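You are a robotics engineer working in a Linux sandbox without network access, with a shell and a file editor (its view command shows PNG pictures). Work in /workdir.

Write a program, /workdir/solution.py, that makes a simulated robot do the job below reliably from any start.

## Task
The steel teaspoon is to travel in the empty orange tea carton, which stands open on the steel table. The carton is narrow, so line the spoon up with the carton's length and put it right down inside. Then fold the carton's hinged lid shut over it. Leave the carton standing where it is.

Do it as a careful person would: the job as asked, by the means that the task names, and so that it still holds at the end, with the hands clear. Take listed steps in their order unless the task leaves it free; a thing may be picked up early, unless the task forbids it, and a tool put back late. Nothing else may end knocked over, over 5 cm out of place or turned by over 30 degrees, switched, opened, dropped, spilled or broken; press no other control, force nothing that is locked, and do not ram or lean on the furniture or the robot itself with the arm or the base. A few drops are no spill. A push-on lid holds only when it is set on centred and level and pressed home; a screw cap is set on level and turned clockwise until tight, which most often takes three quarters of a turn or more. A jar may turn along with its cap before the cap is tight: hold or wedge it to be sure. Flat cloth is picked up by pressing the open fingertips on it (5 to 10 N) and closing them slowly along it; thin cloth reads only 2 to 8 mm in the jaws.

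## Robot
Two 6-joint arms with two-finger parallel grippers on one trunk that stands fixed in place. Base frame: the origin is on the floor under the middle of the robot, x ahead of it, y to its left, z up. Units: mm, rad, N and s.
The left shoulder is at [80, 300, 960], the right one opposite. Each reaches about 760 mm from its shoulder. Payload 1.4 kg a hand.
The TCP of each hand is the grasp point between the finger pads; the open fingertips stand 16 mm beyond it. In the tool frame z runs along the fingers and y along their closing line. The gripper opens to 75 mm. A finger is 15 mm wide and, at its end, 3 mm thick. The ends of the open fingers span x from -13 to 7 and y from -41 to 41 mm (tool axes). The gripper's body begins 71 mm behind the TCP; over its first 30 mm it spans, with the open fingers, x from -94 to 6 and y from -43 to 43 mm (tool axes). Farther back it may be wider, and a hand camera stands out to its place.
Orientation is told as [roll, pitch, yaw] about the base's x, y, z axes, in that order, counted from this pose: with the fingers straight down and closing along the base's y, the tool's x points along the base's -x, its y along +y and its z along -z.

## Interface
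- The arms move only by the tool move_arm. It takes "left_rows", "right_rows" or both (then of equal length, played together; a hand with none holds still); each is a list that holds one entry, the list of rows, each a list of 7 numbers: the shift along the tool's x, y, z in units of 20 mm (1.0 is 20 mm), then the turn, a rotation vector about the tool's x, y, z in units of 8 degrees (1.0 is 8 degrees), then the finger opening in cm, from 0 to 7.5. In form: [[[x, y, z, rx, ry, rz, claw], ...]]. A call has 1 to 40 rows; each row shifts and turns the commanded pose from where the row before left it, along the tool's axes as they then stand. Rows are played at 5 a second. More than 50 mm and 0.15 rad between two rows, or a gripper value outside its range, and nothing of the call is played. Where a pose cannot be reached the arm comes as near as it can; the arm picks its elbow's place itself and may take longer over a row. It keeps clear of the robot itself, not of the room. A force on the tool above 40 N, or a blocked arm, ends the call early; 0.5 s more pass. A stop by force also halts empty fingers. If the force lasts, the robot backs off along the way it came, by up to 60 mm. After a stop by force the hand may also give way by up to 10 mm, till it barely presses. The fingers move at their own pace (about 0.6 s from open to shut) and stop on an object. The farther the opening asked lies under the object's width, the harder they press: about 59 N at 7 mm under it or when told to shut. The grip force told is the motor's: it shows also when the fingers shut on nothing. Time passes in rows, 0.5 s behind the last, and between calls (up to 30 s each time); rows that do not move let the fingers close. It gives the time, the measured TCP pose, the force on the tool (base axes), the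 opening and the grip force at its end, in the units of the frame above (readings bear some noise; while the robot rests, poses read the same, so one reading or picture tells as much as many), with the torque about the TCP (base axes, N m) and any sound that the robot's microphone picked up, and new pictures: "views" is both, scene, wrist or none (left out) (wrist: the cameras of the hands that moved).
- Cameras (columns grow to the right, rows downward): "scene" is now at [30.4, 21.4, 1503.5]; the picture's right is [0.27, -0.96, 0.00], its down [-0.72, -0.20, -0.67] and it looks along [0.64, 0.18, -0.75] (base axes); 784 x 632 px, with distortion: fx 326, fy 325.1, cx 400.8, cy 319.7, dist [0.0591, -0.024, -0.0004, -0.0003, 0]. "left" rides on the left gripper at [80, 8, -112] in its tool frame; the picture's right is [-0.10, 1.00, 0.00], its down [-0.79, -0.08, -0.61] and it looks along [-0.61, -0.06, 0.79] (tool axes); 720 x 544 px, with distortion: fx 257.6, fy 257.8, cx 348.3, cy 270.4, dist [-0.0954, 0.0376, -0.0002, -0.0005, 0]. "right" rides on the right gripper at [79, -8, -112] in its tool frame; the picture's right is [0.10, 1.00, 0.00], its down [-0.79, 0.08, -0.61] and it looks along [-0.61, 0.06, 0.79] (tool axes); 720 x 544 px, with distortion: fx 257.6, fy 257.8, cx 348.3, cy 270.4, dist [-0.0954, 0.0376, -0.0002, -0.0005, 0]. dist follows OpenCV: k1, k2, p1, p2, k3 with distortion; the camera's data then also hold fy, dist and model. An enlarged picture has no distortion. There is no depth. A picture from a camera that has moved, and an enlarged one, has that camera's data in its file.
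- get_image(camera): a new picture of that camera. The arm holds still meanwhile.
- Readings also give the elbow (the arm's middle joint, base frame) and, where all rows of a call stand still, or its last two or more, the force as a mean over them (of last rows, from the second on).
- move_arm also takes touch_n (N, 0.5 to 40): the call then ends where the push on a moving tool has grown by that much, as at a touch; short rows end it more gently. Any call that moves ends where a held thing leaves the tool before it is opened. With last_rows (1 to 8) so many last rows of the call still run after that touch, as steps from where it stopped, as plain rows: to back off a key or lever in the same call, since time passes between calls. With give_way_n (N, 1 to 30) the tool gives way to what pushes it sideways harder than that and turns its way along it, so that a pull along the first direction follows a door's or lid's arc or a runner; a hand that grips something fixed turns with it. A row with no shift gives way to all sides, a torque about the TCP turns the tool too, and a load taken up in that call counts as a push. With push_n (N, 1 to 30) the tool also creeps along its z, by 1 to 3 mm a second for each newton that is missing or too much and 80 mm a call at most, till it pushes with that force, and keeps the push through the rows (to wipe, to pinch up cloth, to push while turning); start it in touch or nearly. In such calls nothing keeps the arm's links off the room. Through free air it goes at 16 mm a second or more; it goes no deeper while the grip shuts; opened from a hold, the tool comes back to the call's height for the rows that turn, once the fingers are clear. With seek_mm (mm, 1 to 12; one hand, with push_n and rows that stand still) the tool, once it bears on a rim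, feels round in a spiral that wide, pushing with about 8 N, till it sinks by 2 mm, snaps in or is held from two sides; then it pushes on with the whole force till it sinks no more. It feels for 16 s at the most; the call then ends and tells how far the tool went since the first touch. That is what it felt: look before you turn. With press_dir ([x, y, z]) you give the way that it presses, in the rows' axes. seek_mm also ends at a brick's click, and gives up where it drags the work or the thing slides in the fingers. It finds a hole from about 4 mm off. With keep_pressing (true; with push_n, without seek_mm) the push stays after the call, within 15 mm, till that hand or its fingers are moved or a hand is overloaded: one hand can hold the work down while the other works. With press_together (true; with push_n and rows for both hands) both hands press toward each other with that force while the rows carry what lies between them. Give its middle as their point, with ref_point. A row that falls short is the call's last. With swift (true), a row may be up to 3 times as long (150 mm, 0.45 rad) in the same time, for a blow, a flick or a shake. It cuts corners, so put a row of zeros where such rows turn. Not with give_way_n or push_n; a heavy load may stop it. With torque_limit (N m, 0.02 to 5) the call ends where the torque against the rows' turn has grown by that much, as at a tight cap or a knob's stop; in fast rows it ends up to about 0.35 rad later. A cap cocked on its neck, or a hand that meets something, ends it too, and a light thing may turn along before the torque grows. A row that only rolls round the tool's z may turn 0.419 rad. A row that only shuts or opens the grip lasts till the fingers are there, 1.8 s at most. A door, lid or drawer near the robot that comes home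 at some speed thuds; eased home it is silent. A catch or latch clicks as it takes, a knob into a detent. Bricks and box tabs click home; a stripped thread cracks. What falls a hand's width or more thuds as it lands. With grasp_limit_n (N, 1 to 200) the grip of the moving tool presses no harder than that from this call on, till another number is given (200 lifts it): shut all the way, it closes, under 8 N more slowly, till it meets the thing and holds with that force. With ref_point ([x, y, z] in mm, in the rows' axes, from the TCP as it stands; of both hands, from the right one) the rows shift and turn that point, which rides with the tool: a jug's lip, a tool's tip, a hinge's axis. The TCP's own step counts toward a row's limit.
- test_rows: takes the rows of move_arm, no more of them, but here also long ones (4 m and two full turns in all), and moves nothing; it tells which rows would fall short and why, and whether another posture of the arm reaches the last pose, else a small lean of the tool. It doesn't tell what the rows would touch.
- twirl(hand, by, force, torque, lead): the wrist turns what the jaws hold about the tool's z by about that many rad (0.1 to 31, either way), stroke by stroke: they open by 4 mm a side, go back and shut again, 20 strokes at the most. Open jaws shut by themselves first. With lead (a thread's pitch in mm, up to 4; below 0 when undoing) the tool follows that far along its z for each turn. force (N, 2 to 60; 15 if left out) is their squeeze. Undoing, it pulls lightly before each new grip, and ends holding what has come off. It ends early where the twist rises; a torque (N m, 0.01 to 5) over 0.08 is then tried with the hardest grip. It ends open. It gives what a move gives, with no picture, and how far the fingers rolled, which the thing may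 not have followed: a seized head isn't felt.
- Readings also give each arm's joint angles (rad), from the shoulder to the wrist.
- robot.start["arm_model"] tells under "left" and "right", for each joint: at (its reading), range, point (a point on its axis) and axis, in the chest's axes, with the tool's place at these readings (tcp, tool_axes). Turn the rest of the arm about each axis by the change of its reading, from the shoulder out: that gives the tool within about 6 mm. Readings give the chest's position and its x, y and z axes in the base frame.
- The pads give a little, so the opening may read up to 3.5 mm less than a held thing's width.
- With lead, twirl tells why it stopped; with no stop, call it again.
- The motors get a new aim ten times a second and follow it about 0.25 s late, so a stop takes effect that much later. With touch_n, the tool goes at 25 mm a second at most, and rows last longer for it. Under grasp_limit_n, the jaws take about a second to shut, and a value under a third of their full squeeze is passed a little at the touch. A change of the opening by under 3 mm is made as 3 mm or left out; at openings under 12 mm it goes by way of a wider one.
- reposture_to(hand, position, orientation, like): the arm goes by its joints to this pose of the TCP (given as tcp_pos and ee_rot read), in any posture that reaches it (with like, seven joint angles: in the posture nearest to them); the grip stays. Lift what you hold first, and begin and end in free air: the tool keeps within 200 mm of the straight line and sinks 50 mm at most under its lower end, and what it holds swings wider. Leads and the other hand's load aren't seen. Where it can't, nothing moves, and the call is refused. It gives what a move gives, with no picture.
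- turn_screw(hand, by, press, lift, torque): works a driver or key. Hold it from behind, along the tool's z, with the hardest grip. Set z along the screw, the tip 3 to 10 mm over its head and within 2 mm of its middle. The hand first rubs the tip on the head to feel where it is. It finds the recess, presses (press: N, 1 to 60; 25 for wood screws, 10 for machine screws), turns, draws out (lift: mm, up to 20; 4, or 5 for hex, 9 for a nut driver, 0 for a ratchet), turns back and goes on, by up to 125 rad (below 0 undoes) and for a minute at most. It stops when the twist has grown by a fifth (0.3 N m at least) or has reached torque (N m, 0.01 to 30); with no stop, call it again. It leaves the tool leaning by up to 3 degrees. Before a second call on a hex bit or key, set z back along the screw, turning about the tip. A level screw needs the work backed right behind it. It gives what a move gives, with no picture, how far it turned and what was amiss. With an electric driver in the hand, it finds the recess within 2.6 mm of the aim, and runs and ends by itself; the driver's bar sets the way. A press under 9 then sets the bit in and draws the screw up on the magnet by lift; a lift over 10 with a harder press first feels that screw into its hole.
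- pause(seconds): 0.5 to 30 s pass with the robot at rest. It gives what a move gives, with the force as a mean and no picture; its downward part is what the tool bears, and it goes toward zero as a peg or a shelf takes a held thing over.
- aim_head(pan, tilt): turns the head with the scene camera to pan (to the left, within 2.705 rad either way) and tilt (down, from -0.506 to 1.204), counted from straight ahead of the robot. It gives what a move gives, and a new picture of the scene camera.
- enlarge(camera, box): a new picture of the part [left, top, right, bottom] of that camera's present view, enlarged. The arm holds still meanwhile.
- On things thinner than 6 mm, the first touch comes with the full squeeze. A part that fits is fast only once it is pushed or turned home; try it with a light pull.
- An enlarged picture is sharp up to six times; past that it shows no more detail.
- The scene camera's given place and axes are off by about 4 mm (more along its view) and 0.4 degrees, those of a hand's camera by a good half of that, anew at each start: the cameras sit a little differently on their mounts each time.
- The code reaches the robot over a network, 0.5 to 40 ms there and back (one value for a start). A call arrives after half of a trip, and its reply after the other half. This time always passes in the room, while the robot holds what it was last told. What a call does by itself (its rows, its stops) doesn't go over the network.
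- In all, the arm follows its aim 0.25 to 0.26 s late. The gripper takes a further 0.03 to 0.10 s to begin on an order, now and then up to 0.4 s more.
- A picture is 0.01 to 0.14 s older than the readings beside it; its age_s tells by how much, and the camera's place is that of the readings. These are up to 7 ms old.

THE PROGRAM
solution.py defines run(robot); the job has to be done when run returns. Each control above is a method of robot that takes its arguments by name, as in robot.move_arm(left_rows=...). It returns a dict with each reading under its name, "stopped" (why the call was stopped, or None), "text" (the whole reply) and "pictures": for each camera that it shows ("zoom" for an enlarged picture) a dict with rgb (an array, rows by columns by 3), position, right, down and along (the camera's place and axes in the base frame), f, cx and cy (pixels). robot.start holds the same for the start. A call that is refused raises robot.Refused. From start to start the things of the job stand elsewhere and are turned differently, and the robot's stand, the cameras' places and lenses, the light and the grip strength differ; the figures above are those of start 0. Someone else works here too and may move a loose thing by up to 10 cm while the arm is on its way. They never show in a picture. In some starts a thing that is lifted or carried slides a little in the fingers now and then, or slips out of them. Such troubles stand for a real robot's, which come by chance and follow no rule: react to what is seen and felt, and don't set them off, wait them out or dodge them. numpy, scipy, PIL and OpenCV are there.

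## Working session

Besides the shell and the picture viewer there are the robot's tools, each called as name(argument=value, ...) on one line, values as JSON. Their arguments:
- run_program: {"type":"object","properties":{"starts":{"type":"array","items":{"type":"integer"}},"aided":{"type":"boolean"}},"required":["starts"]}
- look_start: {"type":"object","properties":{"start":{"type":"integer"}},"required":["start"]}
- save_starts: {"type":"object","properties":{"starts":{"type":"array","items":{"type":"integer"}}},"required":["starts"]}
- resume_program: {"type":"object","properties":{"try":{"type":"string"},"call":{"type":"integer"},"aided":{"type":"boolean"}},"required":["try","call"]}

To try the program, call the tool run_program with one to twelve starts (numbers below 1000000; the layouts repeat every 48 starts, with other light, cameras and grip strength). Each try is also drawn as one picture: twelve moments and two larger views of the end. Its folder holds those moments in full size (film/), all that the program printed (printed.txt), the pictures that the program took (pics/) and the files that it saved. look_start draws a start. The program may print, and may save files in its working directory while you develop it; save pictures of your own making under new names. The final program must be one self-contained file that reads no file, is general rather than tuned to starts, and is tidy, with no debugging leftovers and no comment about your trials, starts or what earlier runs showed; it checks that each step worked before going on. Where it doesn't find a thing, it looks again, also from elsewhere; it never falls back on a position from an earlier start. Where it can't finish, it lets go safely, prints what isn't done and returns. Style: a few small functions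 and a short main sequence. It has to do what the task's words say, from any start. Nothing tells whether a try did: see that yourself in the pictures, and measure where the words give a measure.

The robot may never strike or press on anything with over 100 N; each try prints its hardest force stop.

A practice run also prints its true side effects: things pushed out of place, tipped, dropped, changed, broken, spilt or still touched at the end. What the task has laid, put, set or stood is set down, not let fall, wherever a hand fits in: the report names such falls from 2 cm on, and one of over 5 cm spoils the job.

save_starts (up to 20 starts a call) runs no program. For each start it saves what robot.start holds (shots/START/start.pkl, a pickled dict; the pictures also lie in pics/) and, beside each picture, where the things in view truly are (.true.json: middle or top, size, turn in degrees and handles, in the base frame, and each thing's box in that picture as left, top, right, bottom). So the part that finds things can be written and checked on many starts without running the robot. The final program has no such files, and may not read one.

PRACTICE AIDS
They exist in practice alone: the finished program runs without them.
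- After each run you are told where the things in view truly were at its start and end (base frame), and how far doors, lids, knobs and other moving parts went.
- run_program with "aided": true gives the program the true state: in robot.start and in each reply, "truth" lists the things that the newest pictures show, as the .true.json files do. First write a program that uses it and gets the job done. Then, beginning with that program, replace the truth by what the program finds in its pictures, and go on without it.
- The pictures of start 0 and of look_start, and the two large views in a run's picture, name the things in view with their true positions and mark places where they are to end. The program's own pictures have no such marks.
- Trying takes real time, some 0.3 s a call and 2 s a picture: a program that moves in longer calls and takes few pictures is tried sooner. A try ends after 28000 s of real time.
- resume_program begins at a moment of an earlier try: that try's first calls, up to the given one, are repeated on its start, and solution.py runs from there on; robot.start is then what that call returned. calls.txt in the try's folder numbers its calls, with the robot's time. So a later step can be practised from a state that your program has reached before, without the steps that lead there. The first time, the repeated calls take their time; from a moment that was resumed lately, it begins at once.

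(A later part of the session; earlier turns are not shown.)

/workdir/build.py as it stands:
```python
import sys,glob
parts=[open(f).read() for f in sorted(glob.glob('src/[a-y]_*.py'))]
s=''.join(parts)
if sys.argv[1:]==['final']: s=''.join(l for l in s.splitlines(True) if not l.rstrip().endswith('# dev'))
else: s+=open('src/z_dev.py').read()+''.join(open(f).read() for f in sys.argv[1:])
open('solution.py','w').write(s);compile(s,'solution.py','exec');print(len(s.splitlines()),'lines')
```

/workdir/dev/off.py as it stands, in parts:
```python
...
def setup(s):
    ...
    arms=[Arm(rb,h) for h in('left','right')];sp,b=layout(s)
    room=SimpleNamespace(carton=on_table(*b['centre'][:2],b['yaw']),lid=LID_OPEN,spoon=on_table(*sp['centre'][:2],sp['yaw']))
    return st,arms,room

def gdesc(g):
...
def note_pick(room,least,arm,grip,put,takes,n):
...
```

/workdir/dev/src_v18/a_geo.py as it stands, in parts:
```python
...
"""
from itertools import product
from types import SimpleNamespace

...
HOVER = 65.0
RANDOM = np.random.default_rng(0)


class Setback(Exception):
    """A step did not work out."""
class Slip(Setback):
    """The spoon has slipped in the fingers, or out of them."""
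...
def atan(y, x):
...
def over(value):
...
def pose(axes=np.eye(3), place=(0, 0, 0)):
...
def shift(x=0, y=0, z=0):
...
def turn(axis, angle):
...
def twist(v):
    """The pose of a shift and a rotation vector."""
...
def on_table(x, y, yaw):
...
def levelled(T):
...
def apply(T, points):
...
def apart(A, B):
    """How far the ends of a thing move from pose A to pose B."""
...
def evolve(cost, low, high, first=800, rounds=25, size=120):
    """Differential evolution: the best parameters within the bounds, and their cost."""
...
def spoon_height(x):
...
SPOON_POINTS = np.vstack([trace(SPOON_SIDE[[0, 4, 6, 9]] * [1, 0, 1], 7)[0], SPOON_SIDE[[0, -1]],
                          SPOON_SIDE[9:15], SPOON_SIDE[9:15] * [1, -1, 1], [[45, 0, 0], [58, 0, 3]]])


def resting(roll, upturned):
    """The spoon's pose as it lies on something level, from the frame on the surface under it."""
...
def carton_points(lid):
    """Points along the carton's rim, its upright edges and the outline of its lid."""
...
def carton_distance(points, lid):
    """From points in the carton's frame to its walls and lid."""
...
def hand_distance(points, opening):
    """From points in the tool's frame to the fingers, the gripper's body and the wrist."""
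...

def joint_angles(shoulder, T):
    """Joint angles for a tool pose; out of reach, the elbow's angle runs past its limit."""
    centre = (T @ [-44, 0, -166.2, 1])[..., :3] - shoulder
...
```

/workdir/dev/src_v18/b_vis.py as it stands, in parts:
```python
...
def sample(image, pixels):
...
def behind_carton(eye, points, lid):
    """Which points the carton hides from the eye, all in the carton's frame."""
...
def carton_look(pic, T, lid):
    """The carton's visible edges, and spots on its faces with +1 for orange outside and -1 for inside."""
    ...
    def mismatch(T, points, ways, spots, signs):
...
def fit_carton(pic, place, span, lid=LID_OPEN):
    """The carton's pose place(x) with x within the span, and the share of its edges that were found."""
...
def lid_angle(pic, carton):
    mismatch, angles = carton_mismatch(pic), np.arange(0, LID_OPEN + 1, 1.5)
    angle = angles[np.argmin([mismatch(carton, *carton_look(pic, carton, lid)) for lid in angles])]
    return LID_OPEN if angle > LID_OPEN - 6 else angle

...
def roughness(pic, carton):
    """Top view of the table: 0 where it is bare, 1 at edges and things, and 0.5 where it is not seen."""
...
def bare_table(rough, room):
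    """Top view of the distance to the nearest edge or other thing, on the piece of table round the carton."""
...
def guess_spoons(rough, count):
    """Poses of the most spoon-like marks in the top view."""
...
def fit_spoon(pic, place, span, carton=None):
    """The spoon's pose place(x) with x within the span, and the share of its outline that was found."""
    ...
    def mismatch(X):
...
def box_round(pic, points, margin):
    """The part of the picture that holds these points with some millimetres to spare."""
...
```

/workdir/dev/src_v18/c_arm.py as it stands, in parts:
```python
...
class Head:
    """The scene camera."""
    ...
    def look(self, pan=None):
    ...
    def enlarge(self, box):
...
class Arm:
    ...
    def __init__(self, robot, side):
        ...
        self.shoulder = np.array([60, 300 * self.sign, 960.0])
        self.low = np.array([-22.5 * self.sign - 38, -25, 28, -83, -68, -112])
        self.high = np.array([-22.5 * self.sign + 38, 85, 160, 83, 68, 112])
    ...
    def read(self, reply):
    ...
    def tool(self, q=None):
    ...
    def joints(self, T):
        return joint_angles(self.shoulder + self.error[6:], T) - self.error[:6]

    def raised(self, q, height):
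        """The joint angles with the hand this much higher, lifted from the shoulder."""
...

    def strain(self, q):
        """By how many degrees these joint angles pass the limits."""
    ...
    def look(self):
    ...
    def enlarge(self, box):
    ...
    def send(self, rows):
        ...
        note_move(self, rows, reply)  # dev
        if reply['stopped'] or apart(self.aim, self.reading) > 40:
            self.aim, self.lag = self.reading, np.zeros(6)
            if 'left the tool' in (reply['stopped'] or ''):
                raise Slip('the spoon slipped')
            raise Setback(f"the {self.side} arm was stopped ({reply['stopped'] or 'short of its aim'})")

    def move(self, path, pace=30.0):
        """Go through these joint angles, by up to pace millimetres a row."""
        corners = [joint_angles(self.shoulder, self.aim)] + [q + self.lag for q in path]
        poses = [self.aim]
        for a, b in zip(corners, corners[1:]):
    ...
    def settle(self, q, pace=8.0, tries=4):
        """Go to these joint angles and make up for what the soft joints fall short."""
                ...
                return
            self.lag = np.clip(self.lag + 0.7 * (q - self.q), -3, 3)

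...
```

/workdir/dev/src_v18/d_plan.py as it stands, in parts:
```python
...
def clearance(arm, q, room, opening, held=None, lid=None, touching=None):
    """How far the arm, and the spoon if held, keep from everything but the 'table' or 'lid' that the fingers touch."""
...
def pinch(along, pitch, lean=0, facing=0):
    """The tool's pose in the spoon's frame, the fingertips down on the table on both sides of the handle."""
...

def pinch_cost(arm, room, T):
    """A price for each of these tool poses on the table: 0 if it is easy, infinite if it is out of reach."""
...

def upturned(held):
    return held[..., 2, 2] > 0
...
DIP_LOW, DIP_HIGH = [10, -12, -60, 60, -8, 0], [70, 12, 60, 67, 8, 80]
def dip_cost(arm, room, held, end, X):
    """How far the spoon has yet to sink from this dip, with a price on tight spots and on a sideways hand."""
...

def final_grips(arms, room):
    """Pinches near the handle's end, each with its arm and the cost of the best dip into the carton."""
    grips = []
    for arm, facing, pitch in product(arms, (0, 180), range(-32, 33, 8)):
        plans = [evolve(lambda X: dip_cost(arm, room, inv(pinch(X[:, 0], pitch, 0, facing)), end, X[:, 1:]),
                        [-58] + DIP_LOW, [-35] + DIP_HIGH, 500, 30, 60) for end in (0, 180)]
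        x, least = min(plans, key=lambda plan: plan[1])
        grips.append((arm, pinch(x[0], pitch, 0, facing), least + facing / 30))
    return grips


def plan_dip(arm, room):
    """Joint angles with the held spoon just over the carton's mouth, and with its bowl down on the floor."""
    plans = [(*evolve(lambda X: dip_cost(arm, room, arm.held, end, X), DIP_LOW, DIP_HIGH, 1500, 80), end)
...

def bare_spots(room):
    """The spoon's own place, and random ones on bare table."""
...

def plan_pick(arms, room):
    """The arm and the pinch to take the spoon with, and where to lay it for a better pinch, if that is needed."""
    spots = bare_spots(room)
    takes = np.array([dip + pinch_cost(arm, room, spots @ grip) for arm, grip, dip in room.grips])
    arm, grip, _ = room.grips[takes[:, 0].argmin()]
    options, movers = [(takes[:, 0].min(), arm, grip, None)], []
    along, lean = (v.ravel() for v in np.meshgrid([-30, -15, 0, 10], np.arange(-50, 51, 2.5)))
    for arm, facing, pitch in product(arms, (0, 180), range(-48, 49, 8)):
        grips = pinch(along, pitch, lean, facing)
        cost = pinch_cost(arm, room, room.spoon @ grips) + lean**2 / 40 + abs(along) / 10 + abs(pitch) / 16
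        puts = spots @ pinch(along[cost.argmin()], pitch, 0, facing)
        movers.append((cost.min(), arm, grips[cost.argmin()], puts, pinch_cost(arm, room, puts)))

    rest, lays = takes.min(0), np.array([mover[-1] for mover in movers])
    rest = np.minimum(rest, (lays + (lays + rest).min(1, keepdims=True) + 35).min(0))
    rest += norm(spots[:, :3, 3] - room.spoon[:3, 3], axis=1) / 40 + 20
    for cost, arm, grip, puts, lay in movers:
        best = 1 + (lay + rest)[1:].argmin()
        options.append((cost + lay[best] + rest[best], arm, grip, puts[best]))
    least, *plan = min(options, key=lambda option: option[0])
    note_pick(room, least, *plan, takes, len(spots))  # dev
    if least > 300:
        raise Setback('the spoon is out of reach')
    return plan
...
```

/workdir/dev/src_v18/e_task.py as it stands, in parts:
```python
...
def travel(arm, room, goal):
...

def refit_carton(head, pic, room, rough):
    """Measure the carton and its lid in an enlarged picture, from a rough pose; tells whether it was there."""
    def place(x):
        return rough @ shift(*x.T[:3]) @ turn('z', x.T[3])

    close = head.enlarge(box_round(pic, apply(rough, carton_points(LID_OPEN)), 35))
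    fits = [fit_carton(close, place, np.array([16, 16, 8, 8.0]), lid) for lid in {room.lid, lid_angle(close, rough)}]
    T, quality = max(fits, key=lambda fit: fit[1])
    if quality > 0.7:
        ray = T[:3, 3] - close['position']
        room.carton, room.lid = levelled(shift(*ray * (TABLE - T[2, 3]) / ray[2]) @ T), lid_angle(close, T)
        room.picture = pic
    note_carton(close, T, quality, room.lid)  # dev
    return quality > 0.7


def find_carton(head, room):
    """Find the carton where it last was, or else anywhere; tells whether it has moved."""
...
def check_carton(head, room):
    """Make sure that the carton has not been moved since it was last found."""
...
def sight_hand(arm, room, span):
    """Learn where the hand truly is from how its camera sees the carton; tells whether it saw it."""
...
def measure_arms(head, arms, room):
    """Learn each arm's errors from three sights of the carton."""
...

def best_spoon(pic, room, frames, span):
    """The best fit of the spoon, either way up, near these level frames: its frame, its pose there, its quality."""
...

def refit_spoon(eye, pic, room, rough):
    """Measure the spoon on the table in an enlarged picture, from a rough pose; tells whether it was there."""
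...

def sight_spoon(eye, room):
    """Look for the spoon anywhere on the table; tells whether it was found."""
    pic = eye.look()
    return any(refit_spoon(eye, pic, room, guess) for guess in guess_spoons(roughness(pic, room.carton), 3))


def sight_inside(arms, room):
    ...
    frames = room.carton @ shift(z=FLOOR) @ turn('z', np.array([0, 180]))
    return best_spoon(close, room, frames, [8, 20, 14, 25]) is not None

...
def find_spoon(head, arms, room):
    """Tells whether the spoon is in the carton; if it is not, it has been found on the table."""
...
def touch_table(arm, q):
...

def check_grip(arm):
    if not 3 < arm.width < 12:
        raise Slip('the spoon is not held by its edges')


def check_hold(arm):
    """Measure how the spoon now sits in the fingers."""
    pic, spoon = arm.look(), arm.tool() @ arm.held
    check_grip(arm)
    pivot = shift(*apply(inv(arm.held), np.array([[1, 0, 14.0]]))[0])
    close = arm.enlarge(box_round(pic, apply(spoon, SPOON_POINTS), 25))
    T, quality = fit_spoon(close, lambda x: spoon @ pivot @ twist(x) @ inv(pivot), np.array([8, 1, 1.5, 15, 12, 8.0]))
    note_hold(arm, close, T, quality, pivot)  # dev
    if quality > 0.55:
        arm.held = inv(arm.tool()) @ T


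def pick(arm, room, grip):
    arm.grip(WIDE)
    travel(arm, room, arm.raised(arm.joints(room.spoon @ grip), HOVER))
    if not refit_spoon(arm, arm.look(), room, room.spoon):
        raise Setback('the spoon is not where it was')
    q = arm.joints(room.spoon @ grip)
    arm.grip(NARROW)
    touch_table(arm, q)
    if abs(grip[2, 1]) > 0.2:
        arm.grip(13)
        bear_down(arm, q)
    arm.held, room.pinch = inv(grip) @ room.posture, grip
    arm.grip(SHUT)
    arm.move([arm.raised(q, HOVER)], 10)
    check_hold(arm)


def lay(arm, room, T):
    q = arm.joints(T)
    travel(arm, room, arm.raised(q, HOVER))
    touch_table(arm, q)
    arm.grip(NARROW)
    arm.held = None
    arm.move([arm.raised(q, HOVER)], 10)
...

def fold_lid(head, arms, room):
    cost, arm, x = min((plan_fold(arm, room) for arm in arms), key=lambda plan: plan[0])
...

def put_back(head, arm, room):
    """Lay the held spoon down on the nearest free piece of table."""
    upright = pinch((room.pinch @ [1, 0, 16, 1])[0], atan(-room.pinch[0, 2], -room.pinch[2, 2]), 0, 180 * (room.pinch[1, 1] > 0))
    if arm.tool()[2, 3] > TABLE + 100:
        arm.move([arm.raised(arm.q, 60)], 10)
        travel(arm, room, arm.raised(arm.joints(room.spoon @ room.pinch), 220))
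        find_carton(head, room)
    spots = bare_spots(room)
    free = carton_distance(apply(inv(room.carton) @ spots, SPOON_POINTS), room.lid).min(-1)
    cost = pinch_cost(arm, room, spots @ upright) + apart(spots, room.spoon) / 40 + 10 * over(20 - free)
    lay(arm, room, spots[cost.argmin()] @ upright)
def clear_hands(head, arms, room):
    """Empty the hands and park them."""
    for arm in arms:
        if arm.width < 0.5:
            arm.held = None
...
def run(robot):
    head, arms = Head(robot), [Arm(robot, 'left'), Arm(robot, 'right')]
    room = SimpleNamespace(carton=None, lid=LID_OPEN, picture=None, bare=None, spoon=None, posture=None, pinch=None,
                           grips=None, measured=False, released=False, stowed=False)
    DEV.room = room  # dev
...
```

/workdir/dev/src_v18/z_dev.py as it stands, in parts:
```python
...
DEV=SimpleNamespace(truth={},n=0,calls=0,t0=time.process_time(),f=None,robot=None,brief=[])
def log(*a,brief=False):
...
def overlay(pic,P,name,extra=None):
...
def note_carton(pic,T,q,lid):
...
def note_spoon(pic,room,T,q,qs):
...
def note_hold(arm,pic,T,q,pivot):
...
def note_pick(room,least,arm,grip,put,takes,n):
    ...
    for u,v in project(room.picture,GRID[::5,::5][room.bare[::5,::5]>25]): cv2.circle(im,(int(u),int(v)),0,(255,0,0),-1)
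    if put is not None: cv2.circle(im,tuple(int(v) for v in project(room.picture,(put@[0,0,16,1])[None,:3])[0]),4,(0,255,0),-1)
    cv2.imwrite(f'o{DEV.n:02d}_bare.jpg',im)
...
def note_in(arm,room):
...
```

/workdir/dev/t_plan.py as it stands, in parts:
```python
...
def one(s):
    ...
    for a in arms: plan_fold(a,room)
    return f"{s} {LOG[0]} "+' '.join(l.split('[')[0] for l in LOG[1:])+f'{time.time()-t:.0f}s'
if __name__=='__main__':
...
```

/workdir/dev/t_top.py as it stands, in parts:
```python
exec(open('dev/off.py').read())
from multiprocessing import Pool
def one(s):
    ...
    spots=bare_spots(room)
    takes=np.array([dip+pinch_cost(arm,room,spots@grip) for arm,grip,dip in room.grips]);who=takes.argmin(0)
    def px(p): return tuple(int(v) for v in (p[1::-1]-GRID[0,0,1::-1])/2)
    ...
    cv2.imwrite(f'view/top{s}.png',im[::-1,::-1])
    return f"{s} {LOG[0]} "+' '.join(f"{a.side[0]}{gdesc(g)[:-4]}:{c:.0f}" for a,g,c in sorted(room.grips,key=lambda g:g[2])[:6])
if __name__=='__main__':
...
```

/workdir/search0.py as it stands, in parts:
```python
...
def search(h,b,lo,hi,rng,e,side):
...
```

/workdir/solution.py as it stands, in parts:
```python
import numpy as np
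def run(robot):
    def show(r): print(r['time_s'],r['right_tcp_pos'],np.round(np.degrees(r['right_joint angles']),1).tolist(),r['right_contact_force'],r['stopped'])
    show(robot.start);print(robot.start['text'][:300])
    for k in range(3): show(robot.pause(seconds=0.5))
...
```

```bash
cd /workdir && cat > dev/sub.py <<'E'
import re
def _p(f): return '/workdir/'+f if f.endswith('.py') else '/workdir/src/'+f+'.py'
def sub(f,a,b):
    f=_p(f);s=open(f).read()
    if s.count(a)!=1: print('SUB FAILED',f,s.count(a),a[:80]);return
    open(f,'w').write(s.replace(a,b))
def redef(f,name,new):
    f=_p(f);s=open(f).read()
    m=re.search(r'^def '+name+r'\(.*?\n(?=\n*\S|\Z)(?!\n* )',s,re.S|re.M)
    if not m: print('REDEF FAILED',f,name);return
    open(f,'w').write(s[:m.start()]+new.strip('\n')+'\n'+s[m.end():])
E
python - <<'E'
exec(open('dev/sub.py').read())
redef('a_geo','joint_angles','''def joint_angles(shoulder, T, least_bend=FOREARM_SET):
    """Joint angles for a tool pose; out of reach, the elbow's angle runs under the least bend."""
    centre = (T @ [-44, 0, -166.2, 1])[..., :3] - shoulder
    yaw = atan(centre[..., 1], centre[..., 0])
    z = (turn('z', -yaw) @ T)[..., :3, 2]
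    down, side = 180 - atan(z[..., 0], -z[..., 2]), atan(-z[..., 1], np.hypot(z[..., 0], z[..., 2]))
    x = (turn('x', -side) @ turn('y', -down) @ turn('z', -yaw) @ T)[..., :3, 0]
    out, up = norm(centre[..., :2], axis=-1) - 20 - 74.1 * sin(down), centre[..., 2] - 74.1 * cos(down)
    c, most = (out**2 + up**2 - UPPER_ARM**2 - FOREARM**2) / (2 * UPPER_ARM * FOREARM), cos(least_bend - FOREARM_SET)
    bend = np.degrees(np.arccos(np.clip(c, -1, most)))
    lift = atan(out, up) - atan(FOREARM * sin(bend), UPPER_ARM + FOREARM * cos(bend))
    bend = bend + FOREARM_SET
    return np.stack([yaw, lift, bend - 150 * over(c - most), down - lift - bend, side, atan(x[..., 1], x[..., 0])], -1)
''')
sub('c_arm','''        return joint_angles(self.shoulder + self.error[6:], T) - self.error[:6]
''','''        return joint_angles(self.shoulder + self.error[6:], T, self.low[2] + self.error[2]) - self.error[:6]
''')
sub('c_arm',"-25, 28, -83,","-25, 27, -83,")
sub('c_arm','''        if reply['stopped'] or apart(self.aim, self.reading) > 40:
            self.aim, self.lag = self.reading, np.zeros(6)
            if 'left the tool' in (reply['stopped'] or ''):
                raise Slip('the spoon slipped')
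            raise Setback(f"the {self.side} arm was stopped ({reply['stopped'] or 'short of its aim'})")
''','''        if reply['stopped']:
            self.aim, self.lag = self.reading, np.zeros(6)
            if 'left the tool' in reply['stopped']:
                raise Slip('the spoon slipped')
            raise Setback(f"the {self.side} arm was {reply['stopped']}")
''')
sub('c_arm','''[q + self.lag for q in path]
''','''[self.within(q) + self.lag for q in path]
''')
sub('c_arm','''    def strain(self, q):''','''    def within(self, q):
        return np.clip(q, self.low - [2, 2, 0, 2, 2, 2], self.high + 2)

    def strain(self, q):''')
sub('c_arm','''np.clip(self.lag + 0.7 * (q - self.q), -3, 3)''','''np.clip(self.lag + 0.7 * (self.within(q) - self.q), -2.5, 2.5)''')
sub('b_vis','''    angle = angles[np.argmin([mismatch(carton, *carton_look(pic, carton, lid)) for lid in angles])]
''','''    _, y, z = apply(inv(carton), pic['position'][None])[0]
    edge_on = np.exp(-(sin(angles - atan(z - RIM, 29 - y)) / 0.12)**2)
    angle = angles[np.argmin([mismatch(carton, *carton_look(pic, carton, lid)) for lid in angles] + 0.15 * edge_on)]
''')
redef('d_plan','pinch','''def pinch(along, pitch, lean=0, facing=0, skew=0):
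    """The tool's pose in the spoon's frame, the fingertips down on the table on both sides of the handle.
    A skew pinch swings the spoon round as it closes."""
    axes = turn('z', skew) @ turn('x', lean) @ turn('y', pitch) @ turn('z', facing) @ turn('x', 180)
    rise = axes[..., 2, :3]
    corner = np.clip(-8 * rise[..., 0], -1, 1)
    depth = (spoon_height(along) - (5 - 3 * abs(corner)) * abs(rise[..., 0]) - 5 * abs(rise[..., 1])) / -rise[..., 2]
    return shift(along, 0, spoon_height(along)) @ axes @ shift(-1 - 3 * corner, 0, depth - 16)


def straddle(skew):
    """The opening that a pinch of this skew comes down with."""
    return NARROW + 0.6 * abs(skew)
''')
redef('d_plan','pinch_cost','''def pinch_cost(arm, room, T, opening=NARROW):
    """A price for each of these tool poses on the table: 0 if it is easy, infinite if it is out of reach."""
    q = arm.joints(T)
    cost, within = np.full(len(T), np.inf), arm.strain(q) == 0
    low, middle, high = (clearance(arm, arm.raised(q[within], height), room, width, touching='table')
                         for height, width in ((0, opening), (HOVER / 2, opening), (HOVER, max(opening, WIDE))))
    cost[within] = 6 * over(8 - np.minimum(low, middle)) + over(20 - high) + over(40 - q[within, 2])
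    return cost + sum(20 * (apart(T, tried) < 20) for tried in room.tried)
''')
redef('d_plan','final_grips','''def final_grips(arms, room):
    """Pinches near the handle's end, each with its arm and the cost of the best dip into the carton."""
    grips = []
    for arm, facing, pitch in product(arms, (0, 180), range(-40, 41, 8)):
        plans = [evolve(lambda X: dip_cost(arm, room, inv(pinch(X[:, 0], pitch, 0, facing)), end, X[:, 1:]),
                        [-58] + DIP_LOW, [-35] + DIP_HIGH, 500, 30, 60) for end in (0, 180)]
        x, least = min(plans, key=lambda plan: plan[1])
        if least < 115:
            grips.append((arm, Grip(x[0], pitch, 0, facing, 0), least + facing / 30))
    if not grips:
        raise Setback('no hand has a way into the carton')
    return grips
''')
redef('d_plan','bare_spots','''def bare_spots(room, count=2500):
    """The spoon's own place, and random ones on bare table."""
    spots = on_table(*RANDOM.uniform([300, -380, -180], [690, 380, 180], (16 * count, 3)).T)
    cells = (apply(spots, SPOON_POINTS[::2])[..., 1::-1] - GRID[0, 0, 1::-1]) / 2
    free = np.concatenate([sample(room.bare, part).min(-1) for part in np.split(cells, 4)])
    return np.concatenate([room.spoon[None], spots[free > 20][:count]])


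def best_lift(arm, room, pitch, facing):
    """The cost and the grip of the easiest pinch with this pitch, to carry the spoon elsewhere."""
    along, lean = (v.ravel() for v in np.meshgrid([-56, -44, -30, -15, 0, 12], np.arange(-20, 21, 5)))
    best = np.inf, None
    for skew in (0, -15, 15, -30, 30, -45, 45, -60, 60):
        if skew**2 / 50 < best[0]:
            T = room.spoon @ pinch(along, pitch, lean, facing, skew)
            swung = inv(room.carton) @ T @ inv(pinch(along, pitch, lean, facing))
            cost = (pinch_cost(arm, room, T, straddle(skew)) + lean**2 / 15 + skew**2 / 50 + abs(along) / 10
                    + 5 * over(4 - hand_distance(apply(inv(T) @ room.spoon, SPOON_OUTLINE[0]), straddle(skew)).min(-1))
                    + 5 * over(8 * (skew != 0) - carton_distance(apply(swung, SPOON_POINTS), room.lid).min(-1)))
            k = cost.argmin()
            best = min(best, (cost[k] + abs(pitch) / 16, Grip(along[k], pitch, lean[k], facing, skew)), key=lambda b: b[0])
    return best
''')
redef('d_plan','plan_pick','''def plan_pick(arms, room):
    """The arm and the grip to take the spoon with, and where to lay it for a better grip, if that is needed."""
    spots = bare_spots(room)
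    takes = np.array([dip + pinch_cost(arm, room, spots @ pinch(*grip)) for arm, grip, dip in room.grips])
    arm, grip, _ = room.grips[takes[:, 0].argmin()]
    options, movers = [(takes[:, 0].min(), arm, grip, None)], []
    for arm, facing, pitch in product(arms, (0, 180), range(-48, 49, 8)):
        cost, grip = best_lift(arm, room, pitch, facing)
        puts = spots @ pinch(grip.along if grip else 0, pitch, 0, facing)
        movers.append((cost, arm, grip, puts, pinch_cost(arm, room, puts)))

    rest, lays = takes.min(0), np.array([mover[-1] for mover in movers])
    rest = np.minimum(rest, (lays + (lays + rest).min(1, keepdims=True) + 35).min(0))
    rest += norm(spots[:, :3, 3] - room.spoon[:3, 3], axis=1) / 40 + 20
    for cost, arm, grip, puts, lay in movers:
        best = 1 + (lay + rest)[1:].argmin()
        options.append((cost + lay[best] + rest[best], arm, grip, puts[best]))
    least, *plan = min(options, key=lambda option: option[0])
    note_pick(room, least, *plan, takes, len(spots))  # dev
    if least > 330:
        raise Setback('the spoon is out of reach')
    return plan
''')
sub('a_geo','''from itertools import product
''','''from collections import namedtuple
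from itertools import product
''')
sub('a_geo','''RANDOM = np.random.default_rng(0)
''','''RANDOM = np.random.default_rng(0)

Grip = namedtuple('Grip', 'along pitch lean facing skew')
''')
sub('dev/off.py',"spoon=on_table(*sp['centre'][:2],sp['yaw']))","spoon=on_table(*sp['centre'][:2],sp['yaw']),tried=[])")
redef('dev/off.py','gdesc','''def gdesc(g): return 'none' if g is None else f"f{g.facing} s{g.along:.0f} p{g.pitch} l{g.lean} k{g.skew}"
''')
sub('dev/t_top.py',"spots@grip","spots@pinch(*grip)")
sub('dev/t_top.py',"gdesc(g)[:-4]","gdesc(g)[:-6]")
E
diff <(grep -c '^def ' src/d_plan.py) <(grep -c '^def ' dev/src_v18/d_plan.py); time python dev/t_top.py 8 13 24 39 41 22 33 47 11 3
```

```text
1c1
< 17
---
> 15
8 519 (dir inf 1st 86 best 53 n2501) r f0 s-56 p-48 l0 k-15 -> [575.  -9.] rf0 s-58 p24:53 rf0 s-48 p16:54 rf0 s-58 p32:57 rf0 s-37 p8:57 rf0 s-35 p0:58 rf0 s-58 p40:66
13 inf (dir inf 1st 51 best 39 n2501) l f0 s-58 p-40 l0 k0 lf0 s-57 p-32:39 lf0 s-57 p0:40 lf0 s-58 p-40:40 lf0 s-58 p8:41 lf0 s-55 p-16:42 lf0 s-58 p-24:44
24 150 (dir inf 1st 40 best 38 n2501) r f0 s12 p48 l-15 k15 -> [467. 212.] lf0 s-58 p8:38 lf0 s-58 p0:38 lf0 s-50 p-8:41 lf0 s-58 p-16:48 lf0 s-58 p24:49 lf0 s-35 p-24:50
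39 104 (dir inf 1st 44 best 44 n2501) r f180 s-56 p-48 l-15 k0 -> [473.  36.] lf0 s-57 p16:44 lf0 s-58 p-8:47 lf0 s-57 p24:49 lf0 s-58 p8:49 rf0 s-58 p16:49 lf0 s-58 p0:50
41 87 (dir 88 1st 63 best 41 n2501) r f180 s0 p-48 l0 k0 -> [595. -65.] lf0 s-56 p8:41 lf0 s-58 p16:43 lf0 s-58 p0:43 lf0 s-50 p-16:52 lf0 s-56 p-24:56 lf0 s-53 p-32:57
22 106 (dir inf 1st 40 best 40 n2501) r f0 s12 p48 l20 k-15 -> [489.  -5.] lf0 s-58 p-16:40 lf0 s-58 p-8:41 lf0 s-58 p8:44 lf0 s-54 p-40:44 lf0 s-54 p-24:45 lf0 s-58 p-32:46
33 94 (dir inf 1st 45 best 45 n2501) r f0 s0 p48 l-5 k30 -> [ 460. -113.] lf0 s-58 p16:45 lf0 s-56 p8:45 rf0 s-56 p0:47 rf0 s-49 p8:47 rf0 s-58 p24:49 rf0 s-58 p16:49
47 95 (dir inf 1st 46 best 46 n2501) r f0 s12 p48 l15 k-15 -> [480.  -0.] lf0 s-58 p0:46 lf0 s-58 p-8:47 lf0 s-58 p8:48 rf0 s-58 p16:50 rf0 s-58 p0:51 lf0 s-58 p24:52
11 89 (dir inf 1st 50 best 50 n2501) r f180 s-56 p-48 l0 k0 -> [459. -22.] lf0 s-58 p8:50 lf0 s-58 p24:53 lf0 s-45 p0:56 lf0 s-58 p-24:57 lf0 s-49 p-8:58 lf0 s-54 p-32:58
3 92 (dir inf 1st 54 best 54 n2501) r f0 s0 p48 l-10 k15 -> [ 522. -240.] rf0 s-56 p16:54 rf0 s-45 p8:54 rf0 s-58 p24:55 rf0 s-39 p0:56 rf0 s-58 p32:56 rf0 s-35 p-8:58
real	0m40.640s
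user	1m19.567s
sys	0m0.304s
```

```bash
cd /workdir && python - <<'E'
exec(open('dev/sub.py').read())
redef('a_geo','resting','''UPRIGHT, UPTURNED = pose(), shift(z=8) @ turn('y', 3.7) @ turn('x', 180) @ shift(z=-7)     # how the spoon can rest
''')
sub('a_geo','''SPOON_SIDE[9:15] * [1, -1, 1], [[45, 0, 0], [58, 0, 3]]])


UPRIGHT''','''SPOON_SIDE[9:15] * [1, -1, 1], [[45, 0, 0], [58, 0, 3]]])
UPRIGHT''')
sub('a_geo','''Grip = namedtuple('Grip', 'along pitch lean facing skew')''','''Grip = namedtuple('Grip', 'along pitch facing lean skew', defaults=(0, 0))''')
s=open('src/d_plan.py').read()
a=s.index('def pinch(');b=s.index('def upturned(')
s=s[:a]+'''def plan_hover(arm, room, q):
    """Joint angles near these from which the hand's camera has the whole spoon in view."""
    targets = apply(room.spoon, SPOON_SIDE[[0, 6, -1]])

    def cost(X):
        eye = arm.tool(q + X) @ arm.mount
        x, y, z = np.moveaxis(apply(inv(eye), targets), -1, 0)
        way, local = eye[:, :3, 3] - targets[1], apply(inv(room.carton), eye[:, :3, 3])
        hidden = np.mean([behind_carton(point, local, room.lid) for point in apply(inv(room.carton), targets)], 0)
        return ((over(abs(atan(x, z)) - 42) + over(abs(atan(y, z)) - 36)).max(1) + 40 * hidden + norm(X, axis=1) / 4
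                + over(45 - atan(way[:, 2], norm(way[:, :2], axis=1))) / 2 + over(norm(way, axis=1) - 240) / 5
                + 20 * arm.strain(q + X) + over(25 - clearance(arm, q + X, room, arm.opening)))

    found, least = evolve(cost, np.full(6, -25), np.full(6, 25), 600, 25, 80)
    return q + found * (least + 2 < cost(np.zeros((1, 6)))[0])


def seat(grip):
    """The tool's pose in the spoon's frame, the fingertips shut on the handle and down on the table."""
    axes = turn('x', grip.lean) @ turn('y', grip.pitch) @ turn('z', grip.facing) @ turn('x', 180)
    rise, height = axes[..., 2, :3], spoon_height(grip.along)
    corner = np.clip(-8 * rise[..., 0], -1, 1)
    depth = (height - (5 - 3 * abs(corner)) * abs(rise[..., 0]) - 5 * abs(rise[..., 1])) / -rise[..., 2]
    return shift(grip.along, 0, height) @ axes @ shift(-1 - 3 * corner, 0, depth - 16)


def pinch(grip):
    """The tool's pose in the spoon's frame before it shuts; a skew or leaning pinch draws the spoon into its seat."""
    aside = 0.6 * spoon_height(grip.along) * sin(grip.lean) / cos(grip.lean)
    return shift(grip.along) @ turn('z', grip.skew) @ shift(-grip.along, -aside) @ seat(grip)


def straddle(grip):
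    """The opening that the fingers come down with."""
    return NARROW + 0.6 * abs(grip.skew) + 0.4 * over(abs(grip.lean) - 10)


def pinch_cost(arm, room, T, opening):
    """A price for each of these tool poses on the table: 0 if it is easy, infinite if it is out of reach."""
    q = arm.joints(T)
    cost, within = np.full(len(T), np.inf), arm.strain(q) == 0
    low, middle, high = (clearance(arm, arm.raised(q[within], height), room, width, touching='table')
                         for height, width in ((0, NARROW), (HOVER / 3, opening), (HOVER, max(opening, WIDE))))
    cost[within] = 6 * over(8 - np.minimum(low, middle)) + over(20 - high) + over(40 - q[within, 2])
    return cost + sum(20 * (apart(T, tried) < 20) for tried in room.tried)


def easiest(arm, room, spoons, grip):
    """For each of these spoon poses, the price of this grip with the slight lean that suits best, and that lean."""
    cost, leans = np.full(len(spoons), np.inf), np.zeros(len(spoons))
    for lean in grip.lean + np.array([0, -7, 7, -14, 14]):
        price, leaning = (lean - grip.lean)**2 / 10, grip._replace(lean=lean)
        open_to = np.flatnonzero(cost > price)
        new = price + pinch_cost(arm, room, spoons[open_to] @ pinch(leaning), straddle(leaning))
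        better = new < cost[open_to]
        cost[open_to[better]], leans[open_to[better]] = new[better], lean
    return cost, leans


'''+s[b:]
open('src/d_plan.py','w').write(s)
redef('d_plan','final_grips','''def final_grips(arms, room):
    """Grips near the handle's end, each with its arm and the cost of the best dip into the carton."""
    grips = []
    for arm, facing, pitch in product(arms, (0, 180), range(-40, 41, 8)):
        plans = [evolve(lambda X: dip_cost(arm, room, inv(seat(Grip(X[:, 0], pitch, facing))), end, X[:, 1:]),
                        [-58] + DIP_LOW, [-35] + DIP_HIGH, 500, 30, 60) for end in (0, 180)]
        x, least = min(plans, key=lambda plan: plan[1])
        if least < 115:
            grips.append((arm, Grip(x[0], pitch, facing), least + facing / 30))
    if not grips:
        raise Setback('no hand has a way into the carton')
    return grips
''')
sub('d_plan','count=2500','count=1500')
sub('d_plan','(16 * count, 3)','(20 * count, 3)')
sub('d_plan','''    free = np.concatenate([sample(room.bare, part).min(-1) for part in np.split(cells, 4)])
    return np.concatenate([room.spoon[None], spots[free > 20][:count]])''','''    return np.concatenate([room.spoon[None], spots[sample(room.bare, cells).min(-1) > 20][:count]])''')
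redef('d_plan','best_lift','''def best_lift(arm, room, pitch, facing):
    """The cost and the grip of the easiest pinch with this pitch, to carry the spoon elsewhere."""
    along, least, best = np.array([-56, -44, -30, -15, 0, 12]), np.inf, Grip(0, pitch, facing)
    ways = [(lean**2 / 25 + skew**2 / 40, lean, skew) for lean in range(-56, 57, 7) for skew in range(-45, 46, 15)]
    for price, lean, skew in sorted(ways):
        grips = Grip(along, pitch, facing, lean, skew)
        T = room.spoon @ pinch(grips)
        if price < least and arm.strain(arm.joints(T)).min() == 0:
            swung = apply(inv(room.carton) @ T @ inv(seat(grips)), SPOON_POINTS)
            cost = (price + abs(along) / 10 + abs(pitch) / 16 + pinch_cost(arm, room, T, straddle(grips))
                    + 5 * over(3 - hand_distance(apply(inv(pinch(grips)), SPOON_OUTLINE[0]), straddle(grips)).min(-1))
                    + 5 * over(abs(skew) / 4 - carton_distance(swung, room.lid).min(-1)))
            if cost.min() < least:
                least, best = cost.min(), grips._replace(along=along[cost.argmin()])
    return least, best
''')
redef('d_plan','plan_pick','''def plan_pick(arms, room):
    """The arm and the grip to take the spoon with, and where to lay it for a better grip, if that is needed."""
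    spots, options, takes, lifts = bare_spots(room), [], [], []
    for arm, grip, dip in room.grips:
        cost, leans = easiest(arm, room, spots, grip)
        takes.append(cost + dip)
        options.append((cost[0] + dip, arm, grip._replace(lean=leans[0]), None))
    for arm, facing, pitch in product(arms, (0, 180), range(-48, 49, 8)):
        cost, grip = best_lift(arm, room, pitch, facing)
        lifts.append((cost, arm, grip, easiest(arm, room, spots, Grip(grip.along, pitch, facing))[0]))

    rest, lays = np.min(takes, 0), np.array([lift[-1] for lift in lifts])
    rest = np.minimum(rest, (lays + (lays + rest).min(1, keepdims=True) + 35).min(0))
    rest += norm(spots[:, :3, 3] - room.spoon[:3, 3], axis=1) / 40 + 20
    for cost, arm, grip, lay in lifts:
        best = 1 + (lay + rest)[1:].argmin()
        options.append((cost + lay[best] + rest[best], arm, grip, spots[best]))
    least, *plan = min(options, key=lambda option: option[0])
    note_pick(room, least, *plan, np.array(takes), len(spots))  # dev
    if least > 400:
        raise Setback('the spoon is out of reach')
    return plan
''')
sub('dev/t_top.py',"dip+pinch_cost(arm,room,spots@pinch(*grip))","dip+easiest(arm,room,spots,grip)[0]")
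sub('dev/t_top.py',"+' '.join(f\"{a.side[0]}{gdesc(g)[:-6]}:{c:.0f}\" for a,g,c in sorted(room.grips,key=lambda g:g[2])[:6])","+f'{time.time()-t:.0f}s'")
E
time python dev/t_top.py 8 13 24 39 41 22 33 47 11 3
```

```text
8 109 (dir inf 1st 63 best 53 n1501) r f180 s-30 p-48 l7 k0 -> [ 585. -163.] 9s
13 167 (dir inf 1st 51 best 39 n1501) r f0 s-44 p40 l-42 k15 -> [ 549. -171.] 10s
24 124 (dir inf 1st 41 best 41 n1501) r f0 s12 p48 l-14 k15 -> [497. 194.] 11s
39 100 (dir inf 1st 45 best 45 n1501) r f180 s-56 p-48 l-14 k0 -> [499. 146.] 12s
41 86 (dir 89 1st 59 best 42 n1501) r f180 s0 p-48 l0 k0 -> [606. -66.] 10s
22 88 (dir inf 1st 37 best 37 n1501) r f0 s12 p48 l21 k-15 -> [529. -64.] 11s
33 89 (dir inf 1st 46 best 46 n1501) r f0 s-15 p48 l-14 k15 -> [ 495. -115.] 11s
47 91 (dir inf 1st 49 best 49 n1501) r f0 s12 p48 l14 k-15 -> [ 516. -178.] 11s
11 96 (dir 125 1st 47 best 47 n1501) r f180 s-56 p-48 l0 k0 -> [466.  35.] 10s
3 90 (dir inf 1st 50 best 50 n1501) r f0 s0 p48 l-14 k15 -> [ 532. -213.] 10s
real	0m54.574s
user	1m45.139s
sys	0m0.357s
```

```bash
cd /workdir && python - <<'E'
exec(open('dev/sub.py').read())
redef('e_task','refit_carton','''def refit_carton(head, pic, room, rough):
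    """Measure the carton and its lid in an enlarged picture, from a rough pose; tells whether it was there."""
    def place(x):
        return rough @ shift(*x.T[:3]) @ turn('z', x.T[3])

    close = head.enlarge(box_round(pic, apply(rough, carton_points(LID_OPEN)), 35))
    fits = [fit_carton(close, place, np.array([16, 16, 8, 8.0]), lid) for lid in {room.lid, lid_angle(close, rough)}]
    T, quality = max(fits, key=lambda fit: fit[1])
    if quality > 0.7:
        ray = T[:3, 3] - close['position']
        room.carton, room.lid = levelled(shift(*ray * (TABLE - T[2, 3]) / ray[2]) @ T), lid_angle(close, T)
        room.picture = pic
    note_carton(close, T, quality, room.lid)  # dev
    return quality > 0.7
''')
redef('e_task','best_spoon','''def best_spoon(pic, room, frames, postures, span):
    """The pose of the spoon that fits best near these level frames, resting about so; None if none fits well."""
    fits = []
    for frame, posture in product(frames, postures):
        def place(x):
            return frame @ shift(*x.T[:2]) @ turn('z', x.T[2]) @ posture @ shift(z=7) @ turn('x', x.T[3]) @ shift(z=-7)

        T, quality = fit_spoon(pic, place, np.array(span, float), room.carton)
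        fits.append((quality - 0.03 * (posture[2, 2] < 0), T))
    quality, T = max(fits, key=lambda fit: fit[0])
    note_spoon(pic, room, T, quality, [f[0] for f in fits])  # dev
    return T if quality > 0.55 else None
''')
redef('e_task','refit_spoon','''def refit_spoon(eye, pic, room, rough, postures, roll):
    """Measure the spoon on the table in an enlarged picture, from a rough pose; tells whether it was there."""
    close = eye.enlarge(box_round(pic, apply(rough, SPOON_POINTS), 40))
    T = best_spoon(close, room, [rough], postures, [25, 18, 14, roll])
    if T is not None:
        room.spoon = levelled(T @ shift(z=7))
        room.posture = inv(room.spoon) @ T
    return T is not None
''')
redef('e_task','sight_spoon','''def sight_spoon(eye, room):
    """Look for the spoon anywhere on the table; tells whether it was found."""
    pic = eye.look()
    guesses = guess_spoons(roughness(pic, room.carton), 3)
    return any(refit_spoon(eye, pic, room, guess, [UPRIGHT, UPTURNED], 18) for guess in guesses)
''')
sub('e_task','best_spoon(close, room, frames, [8, 20, 14, 25])','best_spoon(close, room, frames, [UPRIGHT, UPTURNED], [8, 20, 14, 25])')
s=open('src/e_task.py').read()
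a=s.index('def check_grip(');b=s.index('def fold_lid(')
s=s[:a]+'''def check_grip(arm):
    if not 3 < arm.width < 12:
        raise Slip('the spoon is not held by its edges')


def check_hold(arm):
    """Measure how the spoon now sits in the fingers; tells how far its ends have moved."""
    before, pic, spoon = arm.held, arm.look(), arm.tool() @ arm.held
    check_grip(arm)
    pivot = shift(*apply(inv(arm.held), np.array([[1, 0, 14.0]]))[0])
    close = arm.enlarge(box_round(pic, apply(spoon, SPOON_POINTS), 25))
    T, quality = fit_spoon(close, lambda x: spoon @ pivot @ twist(x) @ inv(pivot), np.array([8, 1, 1.5, 15, 12, 8.0]))
    note_hold(arm, close, T, quality, pivot)  # dev
    if quality > 0.58:
        arm.held = inv(arm.tool()) @ T
    return apart(before, arm.held)


def pick(arm, room, grip):
    """Look at the spoon from close by, pinch it and lift it."""
    arm.grip(max(WIDE, straddle(grip)))
    room.tried.append(room.spoon @ pinch(grip))
    travel(arm, room, plan_hover(arm, room, arm.raised(arm.within(arm.joints(room.tried[-1])), HOVER)))
    if not refit_spoon(arm, arm.look(), room, room.spoon, [room.posture], 5):
        raise Setback('the spoon is not where it was')
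    (cost,), (lean,) = easiest(arm, room, room.spoon[None], grip)
    log(f'ease {cost:.0f} lean {lean:.0f}')  # dev
    if cost > 200:
        raise Setback('the spoon lies beyond this grip')
    grip = grip._replace(lean=lean)
    q = arm.joints(room.spoon @ pinch(grip))
    travel(arm, room, arm.raised(q, HOVER))
    for k, opening in enumerate(np.arange(straddle(grip), 11, -10 if abs(lean) > 10 else -75)):
        arm.grip(opening)
        (bear_down if k else touch_table)(arm, arm.raised(q, opening / 2 * abs(sin(lean))))
    arm.held, room.grip = inv(seat(grip)) @ room.posture, grip
    arm.grip(SHUT)
    arm.move([arm.raised(q, HOVER)], 10)
    log('width', arm.width)  # dev
    if not 0.4 < arm.width < 12:
        raise Slip('the spoon was not caught')


def lay(arm, room, spots, prices=0):
    """Lay the held spoon down on the best of these spots."""
    grip = room.grip._replace(lean=0, skew=0)
    cost, leans = easiest(arm, room, spots, grip)
    best = (cost + prices).argmin()
    if cost[best] > 400:
        raise Setback('there is no place to lay the spoon')
    q = arm.joints(spots[best] @ seat(grip._replace(lean=leans[best])))
    travel(arm, room, arm.raised(q, HOVER))
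    touch_table(arm, q)
    arm.grip(NARROW)
    arm.held = None
    arm.move([arm.raised(q, HOVER)], 10)


def lower_into_carton(head, arm, room):
    """Line the spoon up over the carton, lower its bowl to the floor, let go and come out the same way."""
    check_hold(arm)
    for _ in range(3):
        mouth, bottom = (arm.tool(q) for q in plan_dip(arm, room))
        travel(arm, room, arm.joints(mouth))
        if check_hold(arm) < 10:
            break
    sight_hand(arm, room, (7.0, 2.5))
    way, depth = np.linspace(arm.joints(mouth), arm.joints(bottom), 7), 0
    try:
        for depth, q in enumerate(way):
            arm.settle(q, tries=2 if depth < 6 else 3)
            if depth % 2 == 0:
                check_carton(head, room)
        check_grip(arm)
        note_in(arm, room)  # dev
        arm.grip(LOOSE)
        arm.held, room.released = None, True
        note_in(arm, room)  # dev
    finally:
        for q in way[:depth][::-1]:
            arm.settle(q, tries=1)


def move_spoon(head, arms, room):
    """Take the spoon into the carton, or to a place where it can be gripped for that."""
    room.released = False
    room.bare = bare_table(roughness(room.picture, room.carton), room)
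    room.grips = room.grips or final_grips(arms, room)
    arm, grip, spot = plan_pick(arms, room)
    pick(arm, room, grip)
    if spot is None:
        lower_into_carton(head, arm, room)
    else:
        lay(arm, room, spot[None])


'''+s[b:]
open('src/e_task.py','w').write(s)
redef('e_task','put_back','''def put_back(head, arm, room):
    """Lay the held spoon down on the nearest free piece of table."""
    if arm.tool()[2, 3] > TABLE + 100:
        arm.move([arm.raised(arm.q, 60)], 10)
        travel(arm, room, arm.raised(arm.joints(room.spoon @ pinch(room.grip)), 220))
        find_carton(head, room)
    spots = bare_spots(room)
    free = carton_distance(apply(inv(room.carton) @ spots, SPOON_POINTS), room.lid).min(-1)
    lay(arm, room, spots, apart(spots, room.spoon) / 40 + 10 * over(20 - free))
''')
sub('e_task','''        if arm.width < 0.5:''','''        if arm.width <= 0.4:''')
sub('e_task','''posture=None, pinch=None,
                           grips=None,''','''posture=None, grip=None,
                           grips=None, tried=[],''')
sub('z_dev','''def gdesc(g):
    z=g[:3,2];return f"f{int(g[1,1]>0)*180} s{(g@[1,0,16,1])[0]:.0f} p{atan(-z[0],np.hypot(z[1],z[2])):.0f} l{atan(z[1],-z[2]):.0f}"
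''','''def gdesc(g): return f"f{g.facing} s{g.along:.0f} p{g.pitch} l{g.lean:.0f} k{g.skew}"
''')
sub('z_dev',"(put@[0,0,16,1])[None,:3]","put[None,:3,3]")
E
cat > dev/x3.py <<'E'

def real_run(robot):
    head, arms = Head(robot), [Arm(robot, 'left'), Arm(robot, 'right')]
    room = SimpleNamespace(carton=None, lid=LID_OPEN, picture=None, bare=None, spoon=None, posture=None, grip=None,
                           grips=None, tried=[], measured=False, released=False, stowed=False)
    DEV.room = room
    for arm in arms:
        arm.opening = WIDE
        arm.move([PARKED])
    tests=[(0,45),(49,0),(21,30),(42,15),(35,0),(14,45),(56,0),(0,30),(28,15),(49,0)]
    for k in range(14):
        if not tests: break
        try:
            if room.carton is not None: clear_hands(head, arms, room)
            find_carton(head, room)
            if not room.measured: measure_arms(head, arms, room)
            find_spoon(head, arms, room)
            room.bare = bare_table(roughness(room.picture, room.carton), room);room.tried=[]
            lean,skew=tests[0];opts=[]
            for arm,facing,pitch,a,b in product(arms,(0,180),range(-48,49,8),(1,-1),(1,-1)):
                along=np.array([-44,-30,-15,0,12]);g=Grip(along,pitch,facing,a*lean,b*skew);T=room.spoon@pinch(g)
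                swung = apply(inv(room.carton) @ T @ inv(seat(g)), SPOON_POINTS)
                c=(pinch_cost(arm,room,T,straddle(g))+RANDOM.uniform(0,8,5)+ 5 * over(3 - hand_distance(apply(inv(pinch(g)), SPOON_OUTLINE[0]), straddle(g)).min(-1))
                    + 5 * over(abs(skew) / 4 - carton_distance(swung, room.lid).min(-1)))
                opts.append((c.min(),arm,g._replace(along=along[c.argmin()])))
            c,arm,g=min(opts,key=lambda o:o[0])
            log(f'T {c:.0f}',arm.side[0],gdesc(g),brief=True)
            if c>150: tests.append(tests.pop(0));continue
            tests.pop(0)
            pick(arm,room,g)
            log('w',arm.width,brief=True)
            overlay(arm.look(),apply(arm.tool()@arm.held,SPOON_OUTLINE[0]),'lift')
            spots=bare_spots(room)[1:]
            free = carton_distance(apply(inv(room.carton) @ spots, SPOON_POINTS), room.lid).min(-1)
            lay(arm,room,spots,over(110-free)+abs(norm(spots[:,:2,3]-arm.shoulder[:2],axis=1)-560)/5+RANDOM.uniform(0,10,len(spots)))
        except Setback as t: log('!',str(t)[:30],brief=True)
E
sed -i 's/\[-400:\]/[-600:]/' src/z_dev.py; python build.py dev/x3.py
```

```text
1332 lines
```

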